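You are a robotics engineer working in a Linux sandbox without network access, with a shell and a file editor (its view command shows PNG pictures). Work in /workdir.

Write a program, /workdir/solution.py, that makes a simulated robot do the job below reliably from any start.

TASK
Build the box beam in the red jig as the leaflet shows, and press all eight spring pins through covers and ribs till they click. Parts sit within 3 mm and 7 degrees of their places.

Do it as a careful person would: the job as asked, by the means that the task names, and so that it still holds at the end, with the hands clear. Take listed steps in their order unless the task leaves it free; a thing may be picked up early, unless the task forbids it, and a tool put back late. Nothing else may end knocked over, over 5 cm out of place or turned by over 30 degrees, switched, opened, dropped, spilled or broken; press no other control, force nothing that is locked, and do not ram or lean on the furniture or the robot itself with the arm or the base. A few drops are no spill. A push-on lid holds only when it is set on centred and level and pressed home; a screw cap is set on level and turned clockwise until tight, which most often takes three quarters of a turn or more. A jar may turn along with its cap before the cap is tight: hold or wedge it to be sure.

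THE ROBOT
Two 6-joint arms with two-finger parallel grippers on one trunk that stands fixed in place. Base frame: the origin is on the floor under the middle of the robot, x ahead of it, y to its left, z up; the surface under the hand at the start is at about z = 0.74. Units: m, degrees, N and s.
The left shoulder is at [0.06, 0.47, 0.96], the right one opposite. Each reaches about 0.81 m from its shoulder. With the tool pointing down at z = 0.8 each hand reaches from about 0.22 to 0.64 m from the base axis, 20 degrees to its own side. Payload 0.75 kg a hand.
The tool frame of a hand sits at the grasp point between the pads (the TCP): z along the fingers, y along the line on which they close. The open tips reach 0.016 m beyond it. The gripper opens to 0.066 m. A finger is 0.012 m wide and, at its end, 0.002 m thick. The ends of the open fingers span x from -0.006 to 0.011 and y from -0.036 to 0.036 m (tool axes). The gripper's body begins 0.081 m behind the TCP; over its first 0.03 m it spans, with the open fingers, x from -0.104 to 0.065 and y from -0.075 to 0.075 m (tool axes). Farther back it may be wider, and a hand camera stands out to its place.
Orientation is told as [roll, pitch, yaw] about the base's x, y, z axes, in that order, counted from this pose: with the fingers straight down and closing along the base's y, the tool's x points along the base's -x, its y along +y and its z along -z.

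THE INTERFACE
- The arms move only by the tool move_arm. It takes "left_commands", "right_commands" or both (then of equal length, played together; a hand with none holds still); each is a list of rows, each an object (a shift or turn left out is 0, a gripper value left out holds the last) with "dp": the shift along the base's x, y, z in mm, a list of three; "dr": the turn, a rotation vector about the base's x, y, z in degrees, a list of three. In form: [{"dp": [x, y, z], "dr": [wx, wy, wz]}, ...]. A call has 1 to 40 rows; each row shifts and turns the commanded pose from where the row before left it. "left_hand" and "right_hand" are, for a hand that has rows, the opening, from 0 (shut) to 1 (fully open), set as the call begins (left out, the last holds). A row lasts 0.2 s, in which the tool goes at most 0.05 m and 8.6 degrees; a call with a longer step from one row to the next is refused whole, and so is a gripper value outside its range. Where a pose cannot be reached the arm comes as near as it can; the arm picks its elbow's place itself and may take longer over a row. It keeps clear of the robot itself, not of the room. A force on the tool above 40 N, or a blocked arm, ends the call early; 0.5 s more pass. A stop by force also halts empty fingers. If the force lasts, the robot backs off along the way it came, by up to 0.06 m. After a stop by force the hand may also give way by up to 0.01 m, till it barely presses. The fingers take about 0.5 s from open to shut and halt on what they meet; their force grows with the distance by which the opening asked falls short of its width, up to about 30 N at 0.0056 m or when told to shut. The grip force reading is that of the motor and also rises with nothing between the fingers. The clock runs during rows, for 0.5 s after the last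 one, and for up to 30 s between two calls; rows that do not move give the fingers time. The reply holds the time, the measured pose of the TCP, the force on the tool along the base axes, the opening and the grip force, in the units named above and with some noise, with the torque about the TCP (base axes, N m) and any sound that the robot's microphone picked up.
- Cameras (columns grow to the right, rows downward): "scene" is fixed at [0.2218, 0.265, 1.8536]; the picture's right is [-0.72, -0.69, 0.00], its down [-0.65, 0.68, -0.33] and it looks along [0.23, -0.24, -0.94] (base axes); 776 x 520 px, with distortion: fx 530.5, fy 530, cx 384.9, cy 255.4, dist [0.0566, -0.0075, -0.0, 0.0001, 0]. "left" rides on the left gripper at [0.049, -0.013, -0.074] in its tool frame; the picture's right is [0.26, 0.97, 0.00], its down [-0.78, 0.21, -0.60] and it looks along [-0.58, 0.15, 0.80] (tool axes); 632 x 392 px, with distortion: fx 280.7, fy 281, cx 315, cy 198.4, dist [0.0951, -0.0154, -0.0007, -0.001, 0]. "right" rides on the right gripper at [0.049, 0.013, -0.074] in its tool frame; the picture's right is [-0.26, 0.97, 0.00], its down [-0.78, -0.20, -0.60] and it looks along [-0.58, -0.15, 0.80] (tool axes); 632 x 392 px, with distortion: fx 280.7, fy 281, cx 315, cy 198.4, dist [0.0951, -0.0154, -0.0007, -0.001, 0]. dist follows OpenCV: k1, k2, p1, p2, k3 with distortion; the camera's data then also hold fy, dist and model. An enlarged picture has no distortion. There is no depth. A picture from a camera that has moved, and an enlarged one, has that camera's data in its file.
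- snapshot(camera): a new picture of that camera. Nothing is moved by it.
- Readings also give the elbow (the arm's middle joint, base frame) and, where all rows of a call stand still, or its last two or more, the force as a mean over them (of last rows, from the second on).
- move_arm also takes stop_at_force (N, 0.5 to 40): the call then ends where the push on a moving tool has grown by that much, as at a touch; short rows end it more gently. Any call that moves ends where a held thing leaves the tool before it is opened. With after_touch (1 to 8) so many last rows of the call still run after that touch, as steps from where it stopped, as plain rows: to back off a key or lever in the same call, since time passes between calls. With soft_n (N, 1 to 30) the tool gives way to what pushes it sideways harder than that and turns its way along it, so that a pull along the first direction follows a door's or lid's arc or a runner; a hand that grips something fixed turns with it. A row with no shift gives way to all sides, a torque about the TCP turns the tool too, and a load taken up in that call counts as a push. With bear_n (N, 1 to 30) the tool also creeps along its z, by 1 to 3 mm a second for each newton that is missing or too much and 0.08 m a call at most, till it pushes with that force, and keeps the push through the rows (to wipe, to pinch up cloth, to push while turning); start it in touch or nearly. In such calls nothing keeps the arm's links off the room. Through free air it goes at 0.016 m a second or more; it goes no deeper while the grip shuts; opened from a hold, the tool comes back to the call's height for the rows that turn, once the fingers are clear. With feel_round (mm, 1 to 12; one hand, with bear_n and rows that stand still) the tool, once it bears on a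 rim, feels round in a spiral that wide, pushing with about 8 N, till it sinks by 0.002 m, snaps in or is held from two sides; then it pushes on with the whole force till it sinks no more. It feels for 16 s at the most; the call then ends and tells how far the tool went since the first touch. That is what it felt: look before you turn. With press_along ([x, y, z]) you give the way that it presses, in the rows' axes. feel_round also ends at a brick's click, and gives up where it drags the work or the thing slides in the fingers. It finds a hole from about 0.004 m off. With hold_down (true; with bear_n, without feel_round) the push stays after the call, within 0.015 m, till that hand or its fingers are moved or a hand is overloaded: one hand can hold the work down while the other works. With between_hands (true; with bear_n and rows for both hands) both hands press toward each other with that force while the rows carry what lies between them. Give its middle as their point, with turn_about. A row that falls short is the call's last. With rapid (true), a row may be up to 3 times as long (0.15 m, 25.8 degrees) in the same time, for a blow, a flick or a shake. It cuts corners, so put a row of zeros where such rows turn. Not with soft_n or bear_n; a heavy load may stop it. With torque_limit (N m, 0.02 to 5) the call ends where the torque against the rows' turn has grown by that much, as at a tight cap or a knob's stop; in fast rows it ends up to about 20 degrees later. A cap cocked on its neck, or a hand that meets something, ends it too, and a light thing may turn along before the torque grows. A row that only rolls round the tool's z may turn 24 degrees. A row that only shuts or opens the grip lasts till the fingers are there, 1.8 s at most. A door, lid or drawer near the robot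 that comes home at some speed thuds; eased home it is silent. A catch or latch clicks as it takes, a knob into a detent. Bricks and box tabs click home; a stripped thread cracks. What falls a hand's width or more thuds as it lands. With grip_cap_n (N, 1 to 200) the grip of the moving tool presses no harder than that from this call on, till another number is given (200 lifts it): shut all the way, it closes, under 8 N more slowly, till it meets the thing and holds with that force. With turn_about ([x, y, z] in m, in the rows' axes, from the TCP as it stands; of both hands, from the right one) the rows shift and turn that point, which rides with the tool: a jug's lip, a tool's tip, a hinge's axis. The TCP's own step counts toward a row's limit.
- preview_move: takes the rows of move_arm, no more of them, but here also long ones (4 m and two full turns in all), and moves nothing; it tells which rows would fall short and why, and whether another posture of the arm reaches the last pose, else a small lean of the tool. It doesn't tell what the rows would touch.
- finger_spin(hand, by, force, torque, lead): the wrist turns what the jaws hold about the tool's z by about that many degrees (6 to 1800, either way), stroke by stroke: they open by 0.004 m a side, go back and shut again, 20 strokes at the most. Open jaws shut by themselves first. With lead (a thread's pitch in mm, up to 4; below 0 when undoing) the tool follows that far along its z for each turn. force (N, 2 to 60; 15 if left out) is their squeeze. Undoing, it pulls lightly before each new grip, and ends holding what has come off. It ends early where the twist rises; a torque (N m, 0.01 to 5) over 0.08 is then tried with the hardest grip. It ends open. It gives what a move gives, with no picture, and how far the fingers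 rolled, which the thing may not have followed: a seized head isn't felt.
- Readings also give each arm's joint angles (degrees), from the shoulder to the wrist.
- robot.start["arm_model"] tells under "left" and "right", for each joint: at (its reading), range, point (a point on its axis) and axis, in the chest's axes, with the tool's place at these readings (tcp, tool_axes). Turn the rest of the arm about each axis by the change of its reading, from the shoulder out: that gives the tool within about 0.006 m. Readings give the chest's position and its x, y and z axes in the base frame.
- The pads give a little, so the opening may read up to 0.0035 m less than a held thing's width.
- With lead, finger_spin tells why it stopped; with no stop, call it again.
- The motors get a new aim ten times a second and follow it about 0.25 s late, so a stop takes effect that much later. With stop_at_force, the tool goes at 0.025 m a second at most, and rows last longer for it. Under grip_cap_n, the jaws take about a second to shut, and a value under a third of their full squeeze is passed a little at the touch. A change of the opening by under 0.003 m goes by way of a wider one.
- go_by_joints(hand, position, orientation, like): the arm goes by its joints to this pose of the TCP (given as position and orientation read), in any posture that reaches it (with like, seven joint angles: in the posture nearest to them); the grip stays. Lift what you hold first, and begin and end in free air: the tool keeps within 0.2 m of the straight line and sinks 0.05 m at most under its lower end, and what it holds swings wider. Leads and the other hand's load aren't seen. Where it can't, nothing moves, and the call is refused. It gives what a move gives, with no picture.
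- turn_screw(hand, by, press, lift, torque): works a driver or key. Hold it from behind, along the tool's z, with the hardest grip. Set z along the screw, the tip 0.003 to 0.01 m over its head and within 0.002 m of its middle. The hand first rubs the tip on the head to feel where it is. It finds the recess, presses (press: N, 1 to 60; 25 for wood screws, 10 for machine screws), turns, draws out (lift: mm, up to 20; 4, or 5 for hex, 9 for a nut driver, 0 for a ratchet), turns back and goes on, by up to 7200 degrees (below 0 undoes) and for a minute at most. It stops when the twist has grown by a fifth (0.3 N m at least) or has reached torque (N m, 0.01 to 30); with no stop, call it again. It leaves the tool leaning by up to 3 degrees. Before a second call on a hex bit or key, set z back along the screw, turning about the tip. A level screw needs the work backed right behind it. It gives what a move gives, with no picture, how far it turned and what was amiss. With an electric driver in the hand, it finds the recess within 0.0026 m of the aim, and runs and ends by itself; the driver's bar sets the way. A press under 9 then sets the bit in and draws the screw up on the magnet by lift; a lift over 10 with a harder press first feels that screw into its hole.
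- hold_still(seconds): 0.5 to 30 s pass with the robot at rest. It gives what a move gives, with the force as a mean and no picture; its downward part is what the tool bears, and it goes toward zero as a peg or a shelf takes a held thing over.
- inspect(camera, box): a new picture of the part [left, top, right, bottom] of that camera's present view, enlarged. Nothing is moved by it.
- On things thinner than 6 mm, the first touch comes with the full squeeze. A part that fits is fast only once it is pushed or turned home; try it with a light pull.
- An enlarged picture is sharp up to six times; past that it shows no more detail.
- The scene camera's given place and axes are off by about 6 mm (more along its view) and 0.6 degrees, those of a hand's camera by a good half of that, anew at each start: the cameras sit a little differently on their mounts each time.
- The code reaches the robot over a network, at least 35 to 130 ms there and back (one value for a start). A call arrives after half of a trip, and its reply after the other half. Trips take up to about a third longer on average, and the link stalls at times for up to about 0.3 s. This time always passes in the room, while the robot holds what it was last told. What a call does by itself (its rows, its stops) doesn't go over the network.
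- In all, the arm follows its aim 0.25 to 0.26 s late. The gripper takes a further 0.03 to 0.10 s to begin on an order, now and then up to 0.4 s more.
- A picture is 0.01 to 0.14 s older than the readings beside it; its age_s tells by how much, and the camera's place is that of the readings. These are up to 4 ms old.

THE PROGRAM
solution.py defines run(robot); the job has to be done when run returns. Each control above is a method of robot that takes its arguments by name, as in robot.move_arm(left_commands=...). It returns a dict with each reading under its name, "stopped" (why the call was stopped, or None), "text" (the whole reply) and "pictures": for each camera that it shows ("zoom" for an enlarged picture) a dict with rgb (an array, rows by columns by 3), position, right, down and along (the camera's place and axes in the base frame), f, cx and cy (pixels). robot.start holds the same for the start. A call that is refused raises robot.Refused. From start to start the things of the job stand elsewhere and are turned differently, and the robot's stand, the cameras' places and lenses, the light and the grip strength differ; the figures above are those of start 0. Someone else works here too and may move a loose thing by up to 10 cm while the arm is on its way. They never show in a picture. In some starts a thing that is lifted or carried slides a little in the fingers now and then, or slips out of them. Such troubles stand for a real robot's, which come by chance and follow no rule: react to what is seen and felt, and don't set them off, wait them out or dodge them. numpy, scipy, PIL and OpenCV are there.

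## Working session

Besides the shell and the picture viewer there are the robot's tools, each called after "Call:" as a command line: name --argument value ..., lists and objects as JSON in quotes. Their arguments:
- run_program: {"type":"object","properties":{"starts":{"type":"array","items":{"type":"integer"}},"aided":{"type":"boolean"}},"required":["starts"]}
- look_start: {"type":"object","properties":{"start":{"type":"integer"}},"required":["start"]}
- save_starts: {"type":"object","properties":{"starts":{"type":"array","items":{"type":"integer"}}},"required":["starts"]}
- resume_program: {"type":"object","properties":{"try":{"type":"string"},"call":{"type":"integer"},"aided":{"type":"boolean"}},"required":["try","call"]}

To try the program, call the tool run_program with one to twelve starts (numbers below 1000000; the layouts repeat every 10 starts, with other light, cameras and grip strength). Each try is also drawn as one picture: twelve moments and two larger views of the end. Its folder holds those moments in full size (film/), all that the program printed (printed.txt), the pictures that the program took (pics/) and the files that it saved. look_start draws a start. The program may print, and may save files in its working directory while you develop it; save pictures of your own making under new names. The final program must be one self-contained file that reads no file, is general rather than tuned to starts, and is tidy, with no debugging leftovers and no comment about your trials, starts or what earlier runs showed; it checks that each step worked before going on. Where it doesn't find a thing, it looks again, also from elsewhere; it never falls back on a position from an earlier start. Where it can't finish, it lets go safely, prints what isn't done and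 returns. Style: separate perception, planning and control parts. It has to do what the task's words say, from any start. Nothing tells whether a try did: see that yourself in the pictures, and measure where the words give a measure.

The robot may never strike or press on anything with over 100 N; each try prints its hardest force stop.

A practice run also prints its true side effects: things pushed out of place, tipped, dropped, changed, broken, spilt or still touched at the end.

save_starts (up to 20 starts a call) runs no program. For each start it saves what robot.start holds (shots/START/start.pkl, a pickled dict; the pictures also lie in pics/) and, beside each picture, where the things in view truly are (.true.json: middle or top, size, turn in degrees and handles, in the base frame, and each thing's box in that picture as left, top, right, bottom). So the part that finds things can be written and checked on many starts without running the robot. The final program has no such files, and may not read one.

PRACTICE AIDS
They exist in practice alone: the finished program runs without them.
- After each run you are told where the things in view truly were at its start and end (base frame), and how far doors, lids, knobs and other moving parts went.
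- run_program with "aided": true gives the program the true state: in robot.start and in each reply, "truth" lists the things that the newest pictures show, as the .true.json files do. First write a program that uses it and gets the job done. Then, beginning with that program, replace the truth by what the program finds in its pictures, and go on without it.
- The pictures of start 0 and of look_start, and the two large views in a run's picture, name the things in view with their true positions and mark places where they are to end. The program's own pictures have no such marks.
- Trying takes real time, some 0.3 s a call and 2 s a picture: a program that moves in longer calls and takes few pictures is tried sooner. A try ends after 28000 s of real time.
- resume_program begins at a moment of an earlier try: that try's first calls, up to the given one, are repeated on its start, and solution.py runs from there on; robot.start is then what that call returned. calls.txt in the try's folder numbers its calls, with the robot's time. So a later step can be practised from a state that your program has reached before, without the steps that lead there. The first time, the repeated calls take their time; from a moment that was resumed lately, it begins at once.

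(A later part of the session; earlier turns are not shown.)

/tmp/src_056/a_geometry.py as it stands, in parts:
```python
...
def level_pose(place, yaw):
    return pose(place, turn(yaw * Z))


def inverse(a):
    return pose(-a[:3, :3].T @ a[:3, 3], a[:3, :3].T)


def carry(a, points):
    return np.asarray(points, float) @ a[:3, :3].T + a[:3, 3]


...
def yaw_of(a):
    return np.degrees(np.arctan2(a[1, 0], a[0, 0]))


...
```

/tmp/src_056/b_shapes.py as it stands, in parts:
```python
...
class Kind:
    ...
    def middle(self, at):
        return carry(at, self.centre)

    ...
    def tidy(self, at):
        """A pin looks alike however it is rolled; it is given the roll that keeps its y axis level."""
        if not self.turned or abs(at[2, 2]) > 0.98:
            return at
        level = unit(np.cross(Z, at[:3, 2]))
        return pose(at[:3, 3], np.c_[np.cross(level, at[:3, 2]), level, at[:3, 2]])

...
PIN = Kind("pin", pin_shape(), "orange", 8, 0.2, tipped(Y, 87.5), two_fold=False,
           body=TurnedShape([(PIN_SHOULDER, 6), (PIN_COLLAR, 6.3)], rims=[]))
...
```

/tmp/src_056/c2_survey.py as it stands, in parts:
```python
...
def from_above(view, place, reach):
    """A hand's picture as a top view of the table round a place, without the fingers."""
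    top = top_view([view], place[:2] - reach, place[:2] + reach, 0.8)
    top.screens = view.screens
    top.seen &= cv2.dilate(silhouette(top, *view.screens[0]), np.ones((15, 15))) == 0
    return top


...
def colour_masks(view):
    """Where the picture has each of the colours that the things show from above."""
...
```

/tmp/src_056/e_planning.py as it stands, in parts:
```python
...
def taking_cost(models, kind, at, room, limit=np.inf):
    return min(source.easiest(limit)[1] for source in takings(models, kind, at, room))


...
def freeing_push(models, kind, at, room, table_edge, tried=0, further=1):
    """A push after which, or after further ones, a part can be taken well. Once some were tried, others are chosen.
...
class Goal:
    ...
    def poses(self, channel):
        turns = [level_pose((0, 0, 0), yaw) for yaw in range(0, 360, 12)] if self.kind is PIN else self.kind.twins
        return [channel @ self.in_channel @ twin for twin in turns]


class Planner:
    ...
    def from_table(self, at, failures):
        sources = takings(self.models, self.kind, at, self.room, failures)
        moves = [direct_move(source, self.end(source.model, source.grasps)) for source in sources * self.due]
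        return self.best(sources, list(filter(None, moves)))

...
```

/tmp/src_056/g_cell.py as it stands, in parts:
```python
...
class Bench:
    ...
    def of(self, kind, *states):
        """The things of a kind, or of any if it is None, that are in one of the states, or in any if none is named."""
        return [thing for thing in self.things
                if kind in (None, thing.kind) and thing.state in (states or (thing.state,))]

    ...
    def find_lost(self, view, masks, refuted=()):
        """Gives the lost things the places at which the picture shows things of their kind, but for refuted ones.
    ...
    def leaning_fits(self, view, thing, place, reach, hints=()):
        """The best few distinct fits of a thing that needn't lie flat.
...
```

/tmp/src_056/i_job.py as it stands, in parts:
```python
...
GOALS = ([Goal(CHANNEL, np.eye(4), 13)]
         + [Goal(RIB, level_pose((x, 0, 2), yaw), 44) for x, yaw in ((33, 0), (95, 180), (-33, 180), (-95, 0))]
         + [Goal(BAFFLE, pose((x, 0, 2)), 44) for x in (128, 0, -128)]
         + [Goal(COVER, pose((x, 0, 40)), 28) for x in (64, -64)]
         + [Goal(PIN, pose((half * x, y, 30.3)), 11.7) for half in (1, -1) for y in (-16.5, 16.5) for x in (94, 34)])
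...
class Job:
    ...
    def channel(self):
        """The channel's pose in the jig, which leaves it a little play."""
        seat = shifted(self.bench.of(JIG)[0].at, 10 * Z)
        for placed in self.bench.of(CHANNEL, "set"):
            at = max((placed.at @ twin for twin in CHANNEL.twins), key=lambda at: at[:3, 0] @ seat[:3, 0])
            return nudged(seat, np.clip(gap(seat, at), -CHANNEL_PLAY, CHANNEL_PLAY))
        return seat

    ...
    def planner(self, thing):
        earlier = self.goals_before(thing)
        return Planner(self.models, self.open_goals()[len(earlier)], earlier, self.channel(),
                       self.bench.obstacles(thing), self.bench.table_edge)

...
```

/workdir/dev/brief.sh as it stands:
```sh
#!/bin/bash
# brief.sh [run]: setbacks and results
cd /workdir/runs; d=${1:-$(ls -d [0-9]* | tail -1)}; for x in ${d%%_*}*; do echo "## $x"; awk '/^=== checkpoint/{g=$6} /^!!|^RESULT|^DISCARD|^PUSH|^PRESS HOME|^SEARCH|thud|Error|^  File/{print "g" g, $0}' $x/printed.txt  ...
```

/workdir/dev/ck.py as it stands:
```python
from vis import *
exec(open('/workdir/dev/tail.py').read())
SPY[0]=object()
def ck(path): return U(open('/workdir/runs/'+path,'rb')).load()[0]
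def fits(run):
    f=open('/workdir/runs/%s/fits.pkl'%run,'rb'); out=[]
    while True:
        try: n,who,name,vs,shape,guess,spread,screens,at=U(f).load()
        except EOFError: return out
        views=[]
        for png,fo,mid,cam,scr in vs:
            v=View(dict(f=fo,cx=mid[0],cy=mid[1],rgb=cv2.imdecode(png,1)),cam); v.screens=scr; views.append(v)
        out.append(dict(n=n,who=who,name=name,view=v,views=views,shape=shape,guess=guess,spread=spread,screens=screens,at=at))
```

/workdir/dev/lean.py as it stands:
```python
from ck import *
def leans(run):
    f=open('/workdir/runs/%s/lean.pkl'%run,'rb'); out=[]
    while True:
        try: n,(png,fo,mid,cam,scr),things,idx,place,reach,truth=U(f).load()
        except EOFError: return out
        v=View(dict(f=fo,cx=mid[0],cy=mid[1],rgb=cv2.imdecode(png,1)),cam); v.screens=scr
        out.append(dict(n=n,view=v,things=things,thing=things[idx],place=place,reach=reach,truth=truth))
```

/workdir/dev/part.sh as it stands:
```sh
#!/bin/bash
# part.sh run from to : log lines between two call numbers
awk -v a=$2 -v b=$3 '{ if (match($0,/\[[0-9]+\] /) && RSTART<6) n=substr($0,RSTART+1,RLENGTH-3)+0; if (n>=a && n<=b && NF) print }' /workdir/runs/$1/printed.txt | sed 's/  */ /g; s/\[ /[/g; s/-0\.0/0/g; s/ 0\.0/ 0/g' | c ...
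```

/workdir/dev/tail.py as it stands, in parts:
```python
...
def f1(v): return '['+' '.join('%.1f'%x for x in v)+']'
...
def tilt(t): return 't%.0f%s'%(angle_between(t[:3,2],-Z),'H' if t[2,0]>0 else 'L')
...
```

```bash
cd /workdir; for x in "049_start92 565 600" "049_start95 470 500" "049_start94 820 850" "050_start109 476 492" "056_start138 750 785"; do set -- $x; echo "#### $1"; dev/part.sh $1 $2 $3 150 | grep -v 'glide\|seen_pl\|resting' | head -32; done
```

```text
#### 049_start92
 [565] hold #1 0.55/0.42 0.66/0.58 d [2.6 -0.5 -1.2 -0.2 -0.1 0]
 [567] step h20 [-0.1 0 20.1] rot 0.6
 [568] step h16 [-0.1 0.2 15.8] rot 0.8
 [569] hold #0 0.62/0.53 0.64/0.56 d [0.1 -0.1 0 0 0 0]
 [570] step h13 [0.3 -0.1 13.0] rot 0.8
 [571] step h9 [0.7 -0.1 10.2] rot 0.8
 [572] press 4 at [512.1 -125.1 834.2] F [-0.6 0.4 1.8] w 12.5
 [574] step h20 [0.5 -0.4 19.6] rot 0.4
 [575] step h16 [0.8 0 17.6] rot 0.4
 [577] step h20 [-0.6 0.5 18.4] rot 0.7
 [578] step h16 [1.2 0.9 15.9] rot 0.1
 [580] step h20 [0 -0.5 20.2] rot 0.8
 [581] step h16 [0.8 0.5 16.1] rot 0.9
 [583] step h20 [-0.1 -1.1 20.0] rot 0.9
 [584] step h16 [0.0 -0.9 14.9] rot 0.9
 [585] hold #0 0.65/0.55 0.67/0.57 d [0.2 0 0 0.1 0 0]
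 [586] step h13 [-1.0 1.5 12.7] rot 0.8
 [587] step h9 [0 1.9 10.5] rot 0.7
 [588] press 4 at [512.5 -123.6 835.2] F [-0.6 -0.4 6.4] w 12.5
 [590] step h20 [-0.8 0.4 20.4] rot 0.6
 [591] step h16 [0.1 -0.2 14.7] rot 0.9
 [592] hold #0 0.63/0.51 0.64/0.52 d [0.1 0 0 0 0 0]
 [593] step h13 [0.7 0.2 13.6] rot 0.7
 [594] step h9 [1.9 1.1 13.5] rot 0.6
 [595] press 4 at [509.9 -124.2 838.1] F [-0.8 -0.3 6.2] w 12.5
 [597] step h20 [-1.1 -1.9 17.1] rot 0.5
 [598] step h16 [-0.7 0.5 15.5] rot 0.4
 [600] step h20 [0.4 0.1 19.2] rot 0.7
#### 049_start95
 [470] hold #0 0.61/0.52 0.61/0.52 d [-0.1 0.2 -0.1 0.2 0.1 0]
 [472] step h20 [-1.6 2.1 18.0] rot 0.6
 [473] step h16 [-0.2 0.6 14.8] rot 0.7
 [474] hold #0 0.56/0.49 0.57/0.48 d [0.1 0 0 0.1 0 0]
 [475] step h13 [0.1 0.6 12.8] rot 0.6
 [476] step h9 [1.3 -0.4 10.5] rot 0.6
 [477] press 4 at [518.0 148.7 833.8] F [-2.4 2.4 4.5] w 12.8
 [479] step h20 [1.2 -0.3 19.9] rot 0.1
 [480] step h16 [-0.6 0.2 15.1] rot 0.1
 [481] hold #0 0.57/0.50 0.58/0.49 d [0.1 0 0 0 0 0]
 [482] step h13 [-1.1 0.1 12.2] rot 0.8
 [483] step h9 [-0.2 -0.9 9.8] rot 0.9
 [484] press 4 at [518.9 149.1 833.5] F [-0.9 0 5.9] w 12.8
 [486] step h20 [-1.2 2.1 18.2] rot 0.9
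 [487] step h16 [-0.9 -1.1 15.7] rot 0.9
 [489] step h20 [2.0 -1.8 19.2] rot 0.5
 [490] step h16 [1.7 -0.6 15.5] rot 0.4
 [492] step h20 [-1.0 0.8 19.7] rot 1.1
 [493] step h16 [0.3 -0.5 15.8] rot 1.1
 [494] hold #0 0.57/0.51 0.58/0.50 d [0.1 0 0 0 0 0]
 [495] step h13 [0.3 -1.3 13.1] rot 0.3
 [496] step h9 [1.6 -1.4 13.1] rot 0.6
 [497] press 4 at [515.1 150.5 836.2] F [1.7 -1.9 5.8] w 12.8
 [499] step h20 [-1.6 1.8 18.8] rot 0.6
 [500] step h16 [0.4 0 16.1] rot 0.6
#### 049_start94
 [820] step h20 [-1.4 0.2 18.5] rot 0.7
 [821] step h16 [-0.3 1.9 15.5] rot 0.2
 [823] step h20 [0 -0.8 20.5] rot 0.5
 [824] step h16 [-0.7 -0.6 15.8] rot 0.6
 [825] hold #0 0.49/0.43 0.51/0.46 0.53/0.47 d [0 -0.1 -0.3 -0.2 0 0]
 [826] step h13 [-0.2 -0.3 12.7] rot 0.8
 [827] step h9 [0.6 0.1 9.7] rot 1.0
 [828] press 4 at [486.8 -79.1 828.8] F [0.9 3.2 3.3] w 12.9
 [830] step h20 [-0.4 0.6 20.0] rot 0.7
 [831] step h16 [0.6 0.8 17.1] rot 0.8
 [833] step h20 [-0.8 -1.0 20.2] rot 0.8
 [834] step h16 [0 0.3 15.9] rot 0.9
 [835] hold #0 0.52/0.42 0.55/0.48 d [0.2 0 -0.1 -0.1 -0.1 0]
 [836] step h13 [1.5 1.0 14.8] rot 0.5
 [837] step h9 [2.2 1.5 14.6] rot 0.9
 [838] press 4 at [489.6 -77.8 834.1] F [0.9 3.1 7.0] w 12.9
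 [840] step h20 [-1.0 -1.8 18.0] rot 0.5
 [841] step h16 [0.1 0.3 16.3] rot 0.4
 [842] hold #0 0.49/0.41 0.53/0.46 d [0.2 -0.1 -0.1 -0.1 0 0]
 [843] step h13 [0.1 1.0 11.9] rot 0.6
 [844] step h9 [2.6 1.9 11.6] rot 0.9
 [845] press 4 at [485.9 -78.0 831.3] F [-1.8 -3.0 5.9] w 12.9
 [846] hold #0 0.50/0.45 0.51/0.47 0.52/0.48 d [-0.2 -0.2 0 -0.2 0.2 0]
 [847] press 8 at [486.5 -77.8 831.4] F [1.6 3.2 8.7] w 12.9
 [848] press 11 at [486.6 -77.9 831.3] F [0.3 -0.2 9.8] w 12.9
 [849] press 14 at [486.9 -77.8 831.2] F [-4.1 -5.9 14.9] w 12.9
 [850] press 17 at [487.7 -77.6 830.7] F [2.1 2.4 16.8] w 12.9
#### 050_start109
 [476] hold #0 0.52/0.44 0.57/0.48 d [0 0 0 -0.1 0 0]
 [478] step h20 [-0.4 -0.6 17.7] rot 0.3
 [479] step h16 [-0.6 -0.3 14.9] rot 0.4
 [480] hold #0 0.54/0.49 0.59/0.52 d [-0.1 0 0 0 0 0]
 [481] step h13 [0.7 0.9 14.1] rot 0.7
 [482] step h9 [0.5 0.6 8.9] rot 0.6
 [483] press 4 at [567.6 52.6 834.4] F [-0.8 0.3 5.1] w 12.5
 [484] press 8 at [567.9 52.0 833.9] F [6.0 -4.5 9.1] w 12.5
 [485] press 11 at [568.0 51.5 833.6] F [-0.6 0.2 11.4] w 12.6
 [486] press 14 at [568.1 50.2 832.5] F [6.5 -5.3 15.7] w 12.6
 [487] press 17 at [568.7 48.7 830.5] F [9.2 -8.2 17.9] w 12.6
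 [488] press 0 at [568.8 48.7 830.5] F [6.7 -4.7 -2.0] w 12.6
 [489] hold #2 0.30/0.26 0.34/0.27 0.50/0.47 d [-7.7 10.8 -1.6 18.9 12.3 -0.1]
!! [489] the pin doesn't go in
the pin doesn't go in
 [491] hold #0 0.48/0.45 0.50/0.47 0.51/0.48 d [0.1 -0.1 -0.1 0 -0.1 0]
BUILD IN pin [34. -16.5 30.3] by left t53H bend 57
#### 056_start138
 [750] step h20 [1.3 -0.2 20.2] rot 0.6
 [751] step h16 [0.6 0 15.1] rot 0.4
 [752] hold #0 0.47/0.42 0.48/0.42 0.49/0.42 d [-0.1 0 -0.1 0.1 0.1 0]
 [753] step h13 [0.3 0.5 11.4] rot 0.2
 [754] step h9 [0.1 -0.3 8.8] rot 0.3
 [755] press 4 at [530.6 -83.5 830.6] F [-1.3 -2.0 4.8] w 12.6
 [756] press 8 at [529.0 -83.9 827.8] F [2.9 3.7 6.8] w 12.6
 [757] press 11 at [527.0 -83.8 825.3] F [3.2 5.0 9.4] w 12.6
 [758] press 14 at [525.8 -83.3 821.9] F [1.0 3.5 14.2] w 13.2
 [759] press 17 at [524.8 -82.4 818.8] F [2.2 3.0 18.1] w 11.7
 [760] press 0 at [524.6 -82.6 819.2] F [9.3 10.8 -3.3] w 11.6
 [761] hold #1 0.15/0.11 0.31/0.22 0.31/0.25 d [-0.8 0.3 4.1 0.2 1.0 0]
!! [761] the pin is not seen in the fingers
 [762] grip 32 -> 31.3 force 0.1
 [767] look_at [539. -85. 803.] from [-62. -73. 141.]
 [767] set #1 0.26/0.23 0.46/0.44 0.46/0.45 d [0.9 -0.4 4.1 -0.1 0.8 0]
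 [770] look_at [539. -85. 803.] from [21. -166. 163.]
 [770] set #1 0.25/0.18 0.45/0.44 0.44/0.43 d [0.8 -0.3 4.1 0 0.9 0]
!! [770] the pin isn't home
the pin isn't home
SURVEY pin[645 -300 746]
PRESS HOME [0.8 -0.3 4.1 -0.7 0.7 -96.0]
 [785] step h18 [0.2 -1.6 16.4] rot 0.9
```

```bash
cd /workdir; sed -n 15,60p src/c2_survey.py; sed -n 545,566p runs/056_start139/calls.txt | cut -c1-150; ls runs/056_start139/pics | sed -n '/5[4-6]/p' | tr '\n' ' '; cat dev/vis.py | head -40
```

```text
        top.rgb[inside > 0] = part[inside > 0]
        top.seen |= inside > 0
    return top


def from_above(view, place, reach):
    """A hand's picture as a top view of the table round a place, without the fingers."""
    top = top_view([view], place[:2] - reach, place[:2] + reach, 0.8)
    top.screens = view.screens
    top.seen &= cv2.dilate(silhouette(top, *view.screens[0]), np.ones((15, 15))) == 0
    return top


def tones(view):
    """A picture's hue, saturation and brightness, once the table's colour is taken as a grey of brightness 1."""
    rgb = cv2.GaussianBlur(view.rgb, (0, 0), 1.0).astype(np.float32)
    samples = rgb[::8, ::8][view.seen[::8, ::8]]
    dull = samples[(np.ptp(samples, axis=1) < 0.3 * samples.max(1)) & (samples.max(1) > 60)]
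    table = np.median(dull if len(dull) > 50 else samples, axis=0)
    balanced = rgb * np.sqrt(table.mean() / table).astype(np.float32)
    hue, saturation, value = cv2.split(cv2.cvtColor(balanced, cv2.COLOR_RGB2HSV))
    return hue, saturation, value / table.mean()


def colour_masks(view):
    """Where the picture has each of the colours that the things show from above."""
    hue, saturation, value = tones(view)
    masks = {
        "red": ((hue < 12) | (hue > 345)) & (saturation > 0.45) & (value > 0.5),
        "orange": (hue > 13) & (hue < 36) & (saturation > 0.5) & (value > 0.3),
        "gold": (hue > 38) & (hue < 70) & (saturation > np.where(value > 1.4, 0.08, 0.22)) & (value > 0.3),
        "blue": (hue > 200) & (hue < 235) & (saturation > 0.33) & (value > 0.4),
        "white": (saturation < 0.2) & (value > 1.3),
    }
    small = cv2.resize((value * 80).clip(0, 255).astype(np.uint8), None, fx=0.06, fy=0.06)
    ground = cv2.resize(cv2.medianBlur(small, 21), view.size) / np.float32(80)
    marked = (np.abs(value - ground) > 0.2) & (saturation < 0.3)
    masks["plain"] = cv2.morphologyEx(marked.astype(np.uint8), cv2.MORPH_CLOSE, np.ones((9, 9))) > 0
    masks["dark"] = (value < 0.82 * ground) & (saturation < 0.4)
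    return {name: mask & view.seen for name, mask in masks.items()}


def shade_mask(view, kind):
    """Where the picture has a small part's colour, in the light or in the shade."""
    hue, saturation, value = tones(view)
    if kind is BAFFLE:
545 1313.5 s move_arm
546 1313.7 s snapshot
547 1322.6 s move_arm
548 1328.8 s move_arm
549 1328.9 s snapshot
550 1336.1 s move_arm
551 1336.2 s snapshot
552 1339.0 s move_arm
553 1347.6 s move_arm
554 1348.4 s move_arm
555 1348.5 s inspect
556 1348.6 s inspect
557 1348.7 s inspect
558 1348.8 s inspect
559 1348.9 s inspect
560 1349.0 s inspect
561 1349.1 s inspect
562 1367.9 s move_arm
563 1369.5 s move_arm
564 1369.6 s snapshot
565 1372.3 s move_arm
566 1373.3 s move_arm
054_right.json 054_right.png 155_left.json 155_left.png 456_right.json 456_right.png 542_left.json 542_left.png 549_left.json 549_left.png 551_left.json 551_left.png 555_left.json 555_left.png 567_left.json 567_left.png 755_left.json 755_left.png 956_left.json 956_left.png import sys,pickle,time,glob
sys.path[:0]=['/workdir/dev']
exec(''.join(open(p).read() for p in sorted(glob.glob('/workdir/src/*.py'))))
from mont import montage
np.set_printoptions(precision=2,suppress=True,linewidth=170)
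def overlay(view,items,scale=1,img=None):
    im=cv2.resize(view.rgb[:,:,::-1],None,fx=scale,fy=scale,interpolation=cv2.INTER_CUBIC).copy() if img is None else img
    for shape,at,*rest in items:
        t=Trace(view,shape,at,rest[0] if rest else (),count=2000)
        if not len(t.points): continue
        px,n,_=t.linearise(at); off,st=t.match(px,n,1.5)
        for p,o,s in zip(px,off,st):
            c=(0,255,0) if s>0.3 and abs(o)<1.3 else (0,0,255)
            q=((p+0.5)*scale-0.5).round().astype(int); im[q[1],q[0]]=c
            if scale>1: im[q[1]:q[1]+2,q[0]:q[0]+2]=c
    return im
def load(run,zoom=True):
    L=pickle.load(open(f'/workdir/runs/{run}/log.pkl','rb'))
    return [l for l in L if l[0]=='pic' and (not zoom or 'dist' not in l[3])]
```

```bash
cd /workdir; cat src/c1_fitting.py; sed -n 60,213p src/a_geometry.py
```

```text
# ======================================================================================
# PERCEPTION: pictures, and shapes fitted to their edges
# ======================================================================================


class View:
    """A picture without distortion, with its camera's pose (x right, y down, z along the view)."""

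    DIRECTIONS = 8

    def __init__(self, picture, camera=None):
        self.f, self.middle = picture["f"], np.array([picture["cx"], picture["cy"]])
        self.rgb = picture["rgb"]
        if "dist" in picture:
            lens = np.array([[self.f, 0, picture["cx"]], [0, picture["fy"], picture["cy"]], [0, 0, 1]])
            plain = np.array([[self.f, 0, picture["cx"]], [0, self.f, picture["cy"]], [0, 0, 1]])
            maps = cv2.initUndistortRectifyMap(lens, np.array(picture["dist"]), None, plain,
                                               self.rgb.shape[1::-1], cv2.CV_32FC1)
            self.rgb = cv2.remap(self.rgb, *maps, cv2.INTER_LINEAR, borderMode=cv2.BORDER_REPLICATE)
        self.size = np.array(self.rgb.shape[1::-1])
        self.camera = told_camera(picture) if camera is None else camera
        self.screens, self.seen = [], np.ones(self.size[::-1], bool)
        self._slopes, self._maps = None, {}

    def lens(self):
        return np.array([[self.f, 0, self.middle[0]], [0, self.f, self.middle[1]], [0, 0, 1]])

    def warp_to(self, other):
        """The map from this picture's pixels to those of another from the same viewpoint."""
        return other.lens() @ other.camera[:3, :3].T @ self.camera[:3, :3] @ np.linalg.inv(self.lens())

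    def round_about(self, shape, at, margin):
        """The part of the picture that shows a shape, with a margin in pixels."""
        pixels = self.project(carry(at, shape.corners()))
        low = np.clip(pixels.min(0) - margin, 0, self.size - 32).astype(int)
        high = np.clip(pixels.max(0) + margin, low + 32, self.size).astype(int)
        part = View({"f": self.f, "cx": self.middle[0] - low[0], "cy": self.middle[1] - low[1],
                     "rgb": self.rgb[low[1]:high[1], low[0]:high[0]]}, self.camera)
        part.screens = self.screens
        return part

    def box_round(self, shape, at, zoom):
        """The box of an enlarged picture that has a shape in its middle."""
        pixels = self.project(carry(at, shape.corners())).clip(0, self.size)
        size = self.size * np.clip(((np.ptp(pixels, axis=0) + 30) / self.size).max(), 1 / zoom, 1)
        corner = np.clip((pixels.min(0) + pixels.max(0) - size) / 2, 0, self.size - size)
        return np.r_[corner, corner + size].astype(int).tolist()

    def project(self, points):
        local = carry(inverse(self.camera), points)
        return self.middle + self.f * local[..., :2] / np.maximum(local[..., 2:], 1.0)

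    def shows(self, pixels, border=3):
        return ((pixels > border) & (pixels < self.size - 1 - border)).all(-1)

    def on_level(self, pixels, height):
        """Where the rays of these pixels meet a level plane."""
        flat = (np.asarray(pixels, float) - self.middle) / self.f
        rays = np.concatenate([flat, np.ones_like(flat[..., :1])], -1) @ self.camera[:3, :3].T
        return self.camera[:3, 3] + rays * (height - self.camera[2, 3]) / np.minimum(rays[..., 2:], -1e-3)

    def hidden(self, points, screens, margin):
        """Which points lie behind one of the screens, each a (shape, pose)."""
        out = np.zeros(len(points), bool)
        for shape, at in screens:
            back = inverse(at)
            rest = np.flatnonzero(~out)
            out[rest] = shape.hides(carry(back, points[rest]), carry(back, self.camera[:3, 3]), margin)
        return out

    def slopes(self):
        """Slopes of the colours' logarithms along columns and rows, in units of the picture's grain."""
        if self._slopes is None:
            level = cv2.GaussianBlur(np.log(self.rgb.astype(np.float32) + 30), (0, 0), 0.8)
            pair = [cv2.Sobel(level, -1, 1, 0) / 8, cv2.Sobel(level, -1, 0, 1) / 8]
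            grain = np.median(np.sqrt((pair[0][::3, ::3] ** 2 + pair[1][::3, ::3] ** 2).sum(-1)))
            self._slopes = [s / max(4 * float(grain), 0.02) for s in pair]
        return self._slopes

    def edge_maps(self, shrink):
        """For each direction, how much of an edge lies near each cell of shrink x shrink pixels."""
        if shrink not in self._maps:
            gx, gy = self.slopes()
            xx, xy, yy = (cv2.transform(a, np.ones((1, 3), np.float32)) for a in (gx * gx, gx * gy, gy * gy))
            strength = np.sqrt(xx + yy)
            strength = np.maximum(strength - 0.3, 0) / (strength + 1)
            bins = np.rint(np.arctan2(2 * xy, xx - yy) / (2 * np.pi) * self.DIRECTIONS).astype(int) % self.DIRECTIONS
            cell = np.ones((shrink, shrink), np.uint8)
            maps = [cv2.dilate(strength * (bins == k), cell)[shrink // 2::shrink, shrink // 2::shrink]
                    for k in range(self.DIRECTIONS)]
            maps = [np.maximum(maps[k], 0.6 * np.maximum(maps[k - 1], maps[(k + 1) % self.DIRECTIONS]))
                    for k in range(self.DIRECTIONS)]
            self._maps[shrink] = np.array([cv2.GaussianBlur(np.pad(m, 1), (0, 0), 0.7) for m in maps])
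        return self._maps[shrink]


def told_camera(picture):
    axes = np.column_stack([picture["right"], picture["down"], picture["along"]])
    return pose(1000 * np.asarray(picture["position"]), Rotation.from_matrix(axes).as_matrix())


class Trace:
    """Points on those edges of a shape that one view sees when the shape has about the given pose."""

    def __init__(self, view, shape, at, screens=(), count=350):
        self.view = view
        edges = shape.edges_from(carry(inverse(at), view.camera[:3, 3]))
        ends = carry(at, edges)
        depth = np.maximum(((ends - view.camera[:3, 3]) @ view.camera[:3, 2]).mean(1), 30)
        pixels = view.project(ends)
        length = np.minimum(np.linalg.norm(pixels[:, 1] - pixels[:, 0], axis=1),
                            np.linalg.norm(edges[:, 1] - edges[:, 0], axis=1) * view.f / depth * 1.5)
        spacing = np.clip(length.sum() / (4 * count), 3.0, 9.0)
        many = np.where(length > 0.8, np.ceil(length / spacing), 0).astype(int)
        edge = np.repeat(np.arange(len(edges)), many)
        part = (np.arange(len(edge)) - np.repeat(np.cumsum(many) - many, many) + 0.5) / many[edge]
        along = edges[edge, 1] - edges[edge, 0]
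        points = edges[edge, 0] + part[:, None] * along
        world = carry(at, points)
        ahead = (world - view.camera[:3, 3]) @ view.camera[:3, 2] > 20
        keep = np.flatnonzero(view.shows(view.project(world)) & ahead)
        keep = keep[~view.hidden(world[keep], view.screens, 1.0)]
        keep = keep[~view.hidden(world[keep], [(shape, at)], -0.12)]
        keep = keep[~view.hidden(world[keep], screens, -0.12)]
        self.points, self.along = points[keep], along[keep] / np.linalg.norm(along[keep], axis=1, keepdims=True)
        self.weight = (length / np.maximum(many, 1) / spacing)[edge[keep]]
        self.weight /= np.maximum(self._overlaps(at, spacing) @ self.weight, 1)

    def _overlaps(self, at, spacing):
        """How far each two points stand for the same piece of line in the picture."""
        pixels, normal = (a.astype(np.float32) for a in self.linearise(at)[:2])
        across, along = (np.abs(way @ pixels.T - (way * pixels).sum(1)[:, None])
                         for way in (normal, normal[:, ::-1] * [1, -1]))
        return np.maximum(1 - along / spacing, 0) * (across < 1.5) * (np.abs(normal @ normal.T) > 0.9)

    def linearise(self, at):
        """Pixels, edge normals, and the pixels' change with a nudge of the pose."""
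        camera = self.view.camera
        arm = self.points @ at[:3, :3].T
        local = (arm + at[:3, 3] - camera[:3, 3]) @ camera[:3, :3]
        flat = local[:, :2] / local[:, 2:]
        by_shift = (camera[:3, :2].T[None] - flat[:, :, None] * camera[:3, 2]) * (self.view.f / local[:, 2, None, None])
        by_turn = np.cross(arm[:, None], by_shift) * (np.pi / 180)
        tangent = np.einsum("nij,nj->ni", by_shift, self.along @ at[:3, :3].T)
        normal = tangent[:, ::-1] * [1, -1] / np.maximum(np.linalg.norm(tangent, axis=1, keepdims=True), 1e-9)
        return self.view.middle + self.view.f * flat, normal, np.concatenate([by_shift, by_turn], 2)

    def match(self, pixels, normal, reach):
        """For each point the offset along its normal to the likeliest edge within reach, and its strength."""
        half = int(np.ceil(2 * reach)) + 1
        offsets = np.arange(-half, half + 1, dtype=np.float32)
        probes = (pixels[:, None] + offsets[:, None] * normal[:, None]).astype(np.float32)
        gx, gy = (cv2.remap(s, probes, None, cv2.INTER_LINEAR) for s in self.view.slopes())
        nx, ny = (normal[:, k, None, None].astype(np.float32) for k in (0, 1))
        across = np.sqrt(((gx * nx + gy * ny) ** 2).sum(-1))
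        clean = np.maximum(across - 1.5 * np.sqrt(((gy * nx - gx * ny) ** 2).sum(-1)), 0)[:, 1:-1]
        before, here, after = across[:, :-2], across[:, 1:-1], across[:, 2:]
        strength = np.where((here >= before) & (here > after), clean / (clean + 1), 0)
        best = (strength * np.exp(-0.5 * (offsets[1:-1] / reach) ** 2)).argmax(1)
        pick = (np.arange(len(best)), best)
        bend = np.minimum(before[pick] - 2 * here[pick] + after[pick], -1e-6)
        return offsets[1:-1][best] + np.clip(0.5 * (before[pick] - after[pick]) / bend, -0.5, 0.5), strength[pick]


class Fit:
    """A fitted pose, its covariance, and the share of its edges (0 to 1) that the pictures bear out.

    Its firmness is that share for the direction of shift that is borne out least.
    """

    def __init__(self, at, spread, support=0.0, firmness=0.0, points=0):
        self.at, self.spread, self.support, self.firmness, self.points = at, spread, support, firmness, points
        self.merit = (2 * support + firmness) / 3

    def shows(self, kind, expected=None):
        """Whether a thing of that kind is there. It takes less to believe that of one that is where expected."""
        unmoved = expected is not None and kind.apart(self.at, expected) < 3.5
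        least = kind.clarity * (0.83 if unmoved else 1)
        return self.support > 0.6 or self.support > least and self.firmness > 0.72 * least

    def differs_from(self, other):
        away = gap(other.at, self.at)
        return away @ np.linalg.solve(self.spread + other.spread, away) > 9


def doubt(shift, turns, axes=None, lever=(0, 0, 0)):
    """Covariance of a nudge from deviations along and about some axes. The lever leads from pivot to origin."""
    both = np.kron(np.eye(2), np.eye(3) if axes is None else axes[:3, :3])
    both[:3, 3:] = np.cross(both[3:, 3:].T, lever).T * (np.pi / 180)
    return both @ np.diag(np.r_[np.broadcast_to(shift, 3), np.broadcast_to(turns, 3)] ** 2.0) @ both.T


def doubt_along(direction, shift):
    return np.outer(*[np.r_[shift * unit(direction), 0, 0, 0]] * 2)


def refine(traces, at, guess, spread, reaches):
    """Pulls the traced edges onto the pictures' edges, within ever smaller reaches (pixels)."""
    prior = np.linalg.inv(spread)
    for reach in reaches:
        normal_matrix, pull = prior.copy(), prior @ gap(at, guess)
        found, total = np.zeros((3, 3)), 0.5 * np.eye(3)
        for trace in traces:
            pixels, normal, change = trace.linearise(at)
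            offset, strength = trace.match(pixels, normal, reach)
            rows = np.einsum("ni,nij->nj", normal, change)
            weight = trace.weight * strength / (1 + (offset / (0.7 * reach)) ** 2) * (0.25 / max(1.0, reach / 1.5))
            normal_matrix += (rows.T * weight) @ rows
            pull += rows.T @ (weight * offset)
            shifts = rows[:, :3] / np.maximum(np.linalg.norm(rows[:, :3], axis=1, keepdims=True), 1e-9)
            found += (shifts.T * trace.weight * strength * np.exp(-0.5 * (offset / 1.2) ** 2)) @ shifts
            total += (shifts.T * trace.weight) @ shifts
        at = nudged(at, np.linalg.solve(normal_matrix, pull))
    support, spare = np.trace(found) / np.trace(total), 0.01 * np.trace(total) * np.eye(3)
    firmness = np.linalg.eigvals(np.linalg.solve(total + spare, found + support * (spare + 0.5 * np.eye(3)))).real.min()
    return Fit(at, np.linalg.inv(normal_matrix), support, firmness, np.trace(total))


def likely_nudges(traces, at, spread, many):
    """Searches the doubt round a pose from coarse to fine; gives the best distinct nudges."""
    random = np.random.default_rng(1)
    root = np.linalg.cholesky(spread)
    probes = []
    for trace in traces:
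        pixels, normal, change = trace.linearise(at)
        some = random.permutation(len(pixels))[:220]
        bins = np.rint(np.arctan2(normal[some, 1], normal[some, 0]) / np.pi * View.DIRECTIONS).astype(int)
        probes.append((trace.view, pixels[some].astype(np.float32), bins % View.DIRECTIONS,
                       (change[some] @ root).astype(np.float32), trace.weight[some] * len(pixels) / len(some)))
    moves = np.concatenate([p[3].reshape(-1, 6) for p in probes])
    gains, modes = np.linalg.eigh(2 * moves.T.astype(float) @ moves / len(moves))
    gains = np.sqrt(np.maximum(gains, 1e-9))

    def scores(draws, shrink):
        total = np.zeros(len(draws))
        for view, pixels, bins, change, weight in probes:
            maps = view.edge_maps(shrink)
            cells = (pixels[:, :, None] + change @ draws.T.astype(np.float32)) / shrink + 1
            column = np.clip(cells[:, 0], 0, maps.shape[2] - 1).astype(np.int32)
            row = np.clip(cells[:, 1], 0, maps.shape[1] - 1).astype(np.int32)
            total += weight @ maps.ravel()[(bins[:, None] * maps.shape[1] + row) * maps.shape[2] + column]
        return total / sum(p[4].sum() for p in probes) * (1 - 0.006 * (draws ** 2).sum(1))

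    def distinct(draws, score, apart, most):
        places, chosen = draws @ modes * gains, []
        score = score.copy()
        while len(chosen) < most and score.max() > -1e8:
            chosen.append(score.argmax())
            score[np.linalg.norm(places - places[chosen[-1]], axis=1) < apart] = -1e9
        return draws[chosen]

    shrink = next((s for s in (2, 4, 8) if np.prod(np.maximum(3 * gains / s, 1)) < 12000), 16)
    draws = np.vstack([np.zeros(6), 1.2 * random.standard_normal((4000, 6))])
    for _ in range(2):
        best = distinct(draws, scores(draws, shrink), 1.5 * shrink, 24)
        jitter = random.standard_normal((len(best), 50, 6)) * np.minimum(0.6 * shrink / gains, 0.6)
        draws = np.vstack([best, (best[:, None] + jitter @ modes.T).reshape(-1, 6)])
    while shrink > 2:
        shrink //= 2
        best = distinct(draws, scores(draws, shrink), 2.0 * shrink, 16)
        jitter = random.standard_normal((len(best), 70, 6)) * np.minimum(0.7 * shrink / gains, 0.5)
        draws = np.vstack([best, (best[:, None] + jitter @ modes.T).reshape(-1, 6)])
    return distinct(draws, scores(draws, shrink), 3.0, many) @ root.T


def fit_shape(views, shape, guess, spread, screens=(), tries=6):
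    """The pose near the guess in which the shape's edges agree best with the views."""

    def traces_at(at):
        return [t for t in (Trace(view, shape, at, screens) for view in views) if len(t.points) >= 12]

    def merit(fit):
        away = gap(guess, fit.at)
        return fit.merit * (1 - 0.004 * away @ np.linalg.solve(spread, away))

    traces = traces_at(guess)
    if not traces:
        return Fit(guess, spread)
    fits = [refine(traces, nudged(guess, step), guess, spread, (3, 2, 1.5, 1.2))
            for step in likely_nudges(traces, guess, spread, tries)]
    finals = []
    for fit in sorted(fits, key=merit, reverse=True)[:2]:
        traces = traces_at(fit.at)
        if traces:
            finals.append(refine(traces, fit.at, guess, spread, (2.5, 2, 1.5, 1.2, 1.0)))
    return max(finals, key=merit) if finals else Fit(guess, spread)


def likeliest_fit(views, kind, guess, spreads, screens=()):
    """Fits with ever wider doubts. A wider fit counts only if the views bear it out clearly better."""
    fits = []
    for spread in spreads:
        fits.append(fit_shape(views, kind.shape, guess, spread, screens))
        top = max(fits, key=lambda fit: fit.merit)
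        if len(fits) > 1 and top.merit > 0.5:
            break
    return next(fit for fit in fits
                if fit.merit > top.merit - (0.09 if fit.shows(kind) and not fit.differs_from(top) else 0.04))
def shifted(a, by):
    return pose(a[:3, 3] + by, a[:3, :3])


def nudged(a, step):
    """Pose a, shifted by step[:3] and turned about its own origin by step[3:], both in outer axes."""
    return pose(a[:3, 3] + step[:3], turn(step[3:]) @ a[:3, :3])


def gap(a, b):
    """The step that nudges pose a onto pose b."""
    return np.r_[b[:3, 3] - a[:3, 3], turn_of(b[:3, :3] @ a[:3, :3].T)]


def yaw_of(a):
    return np.degrees(np.arctan2(a[1, 0], a[0, 0]))


def angle_between(u, v):
    return np.degrees(np.arccos(np.clip(unit(u) @ unit(v), -1, 1)))


class Shape:
    """A rigid thing: the edges that a camera can see, and convex solids that hide and collide."""

    def __init__(self):
        self.edges = np.zeros((0, 2, 3))
        self.solids = []
        self._planes = self._ridges = None

    @staticmethod
    def lift(outline, axis, at):
        return np.insert(np.asarray(outline, float), axis, at, axis=1)

    def line(self, points, closed=False):
        points = np.asarray(points, float)
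        pairs = np.stack([points, np.roll(points, -1, 0)], 1)
        self.edges = np.concatenate([self.edges, pairs if closed else pairs[:-1]])

    def solid(self, outline, axis, low, high):
        self.solids.append(np.vstack([self.lift(outline, axis, low), self.lift(outline, axis, high)]))

    def prism(self, outline, axis, low, high, convex=True):
        """The outline, drawn in the two other axes, pulled along the given axis."""
        near, far = self.lift(outline, axis, low), self.lift(outline, axis, high)
        self.line(near, True)
        self.line(far, True)
        self.edges = np.concatenate([self.edges, np.stack([near, far], 1)])
        if convex:
            self.solid(outline, axis, low, high)

    def ring(self, middle, radius, axis, at):
        angles = np.arange(16) * np.pi / 8
        self.line(self.lift(np.asarray(middle) + radius * np.c_[np.cos(angles), np.sin(angles)], axis, at), True)

    def planes(self):
        """For each solid the planes of its faces, padded to one length: (solids, faces, 4)."""
        if self._planes is None:
            faces = [np.unique(ConvexHull(s).equations.round(5), axis=0) for s in self.solids]
            most = max(len(f) for f in faces)
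            self._planes = np.array([np.vstack([f, f[:1].repeat(most - len(f), 0)]) for f in faces], np.float32)
        return self._planes

    def corners(self):
        return np.vstack(self.solids)

    def ridges(self):
        """Points along the edges of the solids."""
        if self._ridges is None:
            points = []
            for solid in self.solids:
                hull = ConvexHull(solid)
                for face, others, plane in zip(hull.simplices, hull.neighbors, hull.equations):
                    for k in np.flatnonzero(hull.equations[others, :3] @ plane[:3] < 0.999):
                        a, b = solid[np.sort(np.delete(face, k))]
                        length = np.linalg.norm(b - a)
                        points.append(np.linspace(a, b, int(length / (2.5 if length < 190 else 6)) + 2))
            points = np.vstack(points)
            self._ridges = points[np.unique(np.rint(points / 1.2), axis=0, return_index=True)[1]]
        return self._ridges

    def edges_from(self, eye):
        return self.edges

    def heights(self, at, places):
        """How high the solids reach over places on the table, given the shape's pose."""
        planes = self.planes().astype(float)
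        normals = planes[..., :3] @ at[:3, :3].T
        level = normals[..., :2] @ (places - at[:2, 3]).T + planes[..., 3:]
        crossing = -level / np.where(np.abs(normals[..., 2:]) < 1e-4, 1e-4, normals[..., 2:])
        tops = np.where(normals[..., 2:] > -1e-4, crossing, np.inf).min(1)
        bottoms = np.where(normals[..., 2:] <= -1e-4, crossing, -np.inf).max(1)
        return np.where(tops > bottoms, tops + at[2, 3], TABLE).max(0)

    def hides(self, points, eye, margin):
        """Which points lie behind the solids, grown by margin, as seen from eye (all in own axes)."""
        planes = self.planes()
        at_point = planes[..., :3] @ points.T.astype(np.float32) + (planes[..., 3:] - np.float32(margin))
        at_eye = planes[..., :3] @ eye.astype(np.float32)[:, None] + (planes[..., 3:] - np.float32(margin))
        slope = at_point - at_eye
        crossing = at_point / np.where(np.abs(slope) < 1e-6, np.float32(-1e-6), slope)
        enter = np.where(slope >= 1e-6, crossing, 0).max(1)
        leave = np.where(slope < 1e-6, crossing, 1).min(1)
        return (np.maximum(enter, 0) < np.minimum(leave, 1)).any(0)


class TurnedShape(Shape):
    """A thing turned about its z axis from a profile of (height, radius); its outline moves with the eye."""

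    def __init__(self, profile, rims):
        super().__init__()
        self.profile = np.array(profile, float)
        angles = np.arange(12) * np.pi / 6
        circle = np.c_[np.cos(angles), np.sin(angles)]
        for low, high in zip(self.profile, self.profile[1:]):
            if high[0] > low[0]:
                self.solids.append(np.vstack([self.lift(circle * r, 2, z) for z, r in (low, high)]))
        for height, radius in self.profile[list(rims)]:
            self.ring((0, 0), radius, 2, height)

    def edges_from(self, eye):
        reach, bearing = np.hypot(eye[0], eye[1]), np.arctan2(eye[1], eye[0])
        sides = []
        for (z0, r0), (z1, r1) in zip(self.profile, self.profile[1:]):
            if z1 > z0:
                cosine = (r0 + (r1 - r0) / (z1 - z0) * (eye[2] - z0)) / max(reach, 1e-6)
                for sign in (1, -1):
                    a = bearing + sign * np.arccos(np.clip(cosine, -1, 1))
                    sides.append([[r0 * np.cos(a), r0 * np.sin(a), z0], [r1 * np.cos(a), r1 * np.sin(a), z1]])
        return np.concatenate([self.edges, sides])


def joined(parts):
    """One shape made of several, each a (shape, pose)."""
    whole = Shape()
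    whole.edges = np.concatenate([carry(at, shape.edges) for shape, at in parts])
    whole.solids = [carry(at, solid) for shape, at in parts for solid in shape.solids]
    return whole


def rectangle(u0, u1, v0, v1):
    return [(u0, v0), (u1, v0), (u1, v1), (u0, v1)]


def mirrored(half):
    """A whole outline from its half with positive first coordinates."""
    return list(half) + [(-u, v) for u, v in reversed(half)]


def box_shape(low, high):
    shape = Shape()
    shape.prism(rectangle(low[0], high[0], low[1], high[1]), 2, low[2], high[2])
    return shape
```

```bash
cd /workdir/dev; cat > t_gut.py <<'E'
from lean import *
import ck as _ck, vis
vis.fit_shape=_ck._fit; vis.likeliest_fit=_ck._lik
fit_shape=_ck._fit; likeliest_fit=_ck._lik
_ck.fit_shape=_ck._fit; _ck.likeliest_fit=_ck._lik
job=ck('056_start139/ck_514.pkl'); b=job.bench; ch=job.channel()
th=min(b.of(PIN,'loose'),key=lambda t:np.linalg.norm(PIN.middle(t.at)-[345,48,746]))
dest=GOALS[11].poses(ch)[0]
F={f['n']:f for f in fits('056_start139') if f['who']=='check_set'}
for n in (549,551):
    v=F[n]['view']
    th.state='lost'; th.at=dest; th.haunts=[dest]
    t=time.time(); top=from_above(v,PIN.middle(dest),200); b.find_lost(top,colour_masks(top)); print(n,'find_lost',th.state,f1(PIN.middle(th.at)),f1(th.at[:3,2]),time.time()-t)
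    th.state='lost'; th.at=dest
    for f in b.leaning_fits(v,th,PIN.middle(dest),200): print('   ',round(f.merit,2),f1(PIN.middle(f.at)),f1(f.at[:3,2]), f1(carry(inverse(ch),PIN.middle(f.at))))
print(f1(ch[:3,3]),yaw_of(ch))
for y in (-17.5,-16,-14.5,14.5,16,17.5):
  for x in (30,64):
    at=PIN.tidy(ch@level_pose((x,y,42),0)@PIN.rests[0])
    room=b.room(th); t=time.time()
    m=job.planner(th).from_table(at,0); p=freeing_push(job.models,PIN,at,room,b.table_edge)
    print(x,y,f1(PIN.middle(at)),'taking %.1f'%taking_cost(job.models,PIN,at,room),m and (m.side,m.twist,m.grasp.point,m.grasp.width,tilt(at@m.approach),m.opening,'%.1f %.1f'%(m.taking_cost,m.cost)),p and ('%.1f %.1f'%(p.own,p.afterwards),f1(p.way)),'%.1fs'%(time.time()-t))
E
python3 t_gut.py
```

```text
Still running in the background as job /tmp/bash_jobs.1000/32d4b25ccc03 (pid 15012).
```

```bash
cat /tmp/bash_jobs.1000/32d4b25ccc03/stdout /tmp/bash_jobs.1000/32d4b25ccc03/stderr; ps aux --sort=-%cpu | head -5
```

```text
USER       PID %CPU %MEM    VSZ   RSS TTY      STAT START   TIME COMMAND
root     10838  0.5  0.0      0     0 ?        I    01:04   1:02 [kdamond.0]
root         1  0.4  0.3  70000 16180 ?        S<Ll Dec22   4:32 /process_api --firecracker-init --addr 0.0.0.0:2024 --max-ws-buffer-size 32768 --block-local-connections --log-vsock-port 5002 --control-vsock-port 5001 --listen-vsock-port 2024 --tcp-readiness-only --auth-required
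```

```bash
kill -INT 15015; sleep 2; cat /tmp/bash_jobs.1000/32d4b25ccc03/stdout; tail -30 /tmp/bash_jobs.1000/32d4b25ccc03/stderr | cut -c1-160
```

```text
549 find_lost loose [622.4 7.1 746.2] [0.5 -0.9 0.1] 0.1281118392944336
551 find_lost lost [571.0 43.9 802.8] [0.0 0.0 1.0] 0.058287620544433594
[554.2 10.1 750.0] 89.46536048478863
30 -17.5 [571.9 39.9 798.4] taking inf None ('3.7 16.0', '[5.9 -14.9 0.0]') 85.0s
64 -17.5 [572.3 73.9 798.4] taking inf None None 6.5s
30 -16 [570.4 39.9 798.4] taking inf None ('3.7 16.0', '[-0.1 -16.0 0.0]') 83.7s
64 -16 [570.8 73.9 798.4] taking inf None None 6.4s
30 -14.5 [568.9 39.9 798.4] taking inf None ('4.8 16.0', '[-0.1 -16.0 0.0]') 24.3s
64 -14.5 [569.3 73.9 798.4] taking inf None None 7.1s
30 14.5 [539.9 40.2 798.4] taking inf None ('3.7 10.3', '[-0.1 -16.0 0.0]') 164.0s
Traceback (most recent call last):
  File "/workdir/dev/t_gut.py", line 21, in <module>
    m=job.planner(th).from_table(at,0); p=freeing_push(job.models,PIN,at,room,b.table_edge)
                                          ~~~~~~~~~~~~^^^^^^^^^^^^^^^^^^^^^^^^^^^^^^^^^^^^^
  File "<string>", line 1793, in freeing_push
  File "<string>", line 1784, in freeing_push
  File "<string>", line 1564, in taking_cost
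  File "<string>", line 1564, in <genexpr>
  File "<string>", line 1545, in easiest
  File "<string>", line 1536, in check_best
  File "<string>", line 1518, in check
  File "<string>", line 1288, in clearance
  File "<string>", line 1267, in depth_in
KeyboardInterrupt
```

```bash
cd /workdir; for r in runs/03[5-9]*start* runs/04[0-9]*start* runs/05[056]*start*; do f=$r/printed.txt; [ -f $f ] || continue; grep -q "^DROP" $f && continue; n=$(grep -c "heard:.*thud" $f); m=$(grep -c "SEARCH" $f); [ $n -gt 0 -o $m -gt 0 ] && echo "${r#runs/} thud $n search $m $(grep RESULT $f | cut -c1-10) $(grep SEARCH $f | sort | uniq -c | tr -s ' \n' ' ' | cut -c1-100)"; done; for n in 050 055 056; do dev/brief.sh $n | grep -v "^##\|RESULT" | sed 's/^g[0-9]*)* *//; s/\[[-0-9. ]*\]//g; s/[0-9]\+/N/g' | cut -c1-60; done | sort | uniq -c | sort -rn
```

```text
038_start23 thud 0 search 8 RESULT 7 c  7 SEARCH ['baffle', 'cover'] 1 SEARCH ['cover'] 
038_start29 thud 0 search 4 RESULT 4 c  4 SEARCH ['rib'] 
040_start44 thud 0 search 1 RESULT 8 c  1 SEARCH ['pin'] 
041_start50 thud 0 search 3 RESULT 17   3 SEARCH ['rib'] 
041_start54 thud 0 search 1 RESULT 18   1 SEARCH ['pin'] 
042_start62 thud 0 search 1 RESULT 18   1 SEARCH ['pin'] 
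049_start92 thud 0 search 7 RESULT 17   7 SEARCH ['pin'] 
049_start94 thud 0 search 6 RESULT 17   6 SEARCH ['pin'] 
050_start102 thud 0 search 1 RESULT 18   1 SEARCH ['rib'] 
050_start109 thud 0 search 1 RESULT 18   1 SEARCH ['pin'] 
050_start117 thud 0 search 7 RESULT 17   7 SEARCH ['pin'] 
055_start121 thud 0 search 3 RESULT 18   2 SEARCH ['pin'] 1 SEARCH ['rib', 'rib', 'pin'] 
055_start130 thud 0 search 1 RESULT 18   1 SEARCH ['pin'] 
056_start135 thud 0 search 7 RESULT 17   7 SEARCH ['pin'] 
056_start136 thud 0 search 1 RESULT 18   1 SEARCH ['pin'] 
056_start140 thud 0 search 3 RESULT 18   3 SEARCH ['rib'] 
     21 PUSH pin  by right tNH way 
     19 SEARCH ['pin']
     16 PUSH pin  by right tNL way 
     16 !!  no hand gets at the pin
     13 PUSH pin  by left tNH way 
     12 !!  the right arm's move ended early: stopped in row N (righ
     10 !!  the pin is not where it was
      9 !!  the pin has slid in the fingers
      9 !!  the fingers shut to N mm on the pin
      5 !!  the pin is not seen in the fingers
      5 !!  the fingers shut to N mm on the rib
      4 SEARCH ['rib']
      4 !!  the cover is not seen in the fingers
      3 PRESS HOME 
      3 !!  the right arm's move ended early: out of reach
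      3 !!  the rib is held up, N mm short
      3 !!  the left arm's move ended early: stopped in row N (left 
      3 !!  the baffle is held up, N mm short
      2 DISCARD pin
      2 DISCARD cover
      2 !!  the pin isn't home
      2 !!  the pin doesn't go in
      2 !!  the fingers don't get down beside the pin, N mm short
      1 SEARCH ['rib', 'rib', 'pin']
      1 !!  the right hand doesn't see the baffle that is held out
      1 !!  the rib has slid in the fingers
      1 !!  the pin is not seen in its place
      1 !!  the pin doesn't find its hole
      1 !!  the cover doesn't get past the far wall, N mm short
      1 !!  the baffle is not seen in the fingers
      1 !!  the baffle has slid in the fingers
      1 !!  no pin is to be seen
```

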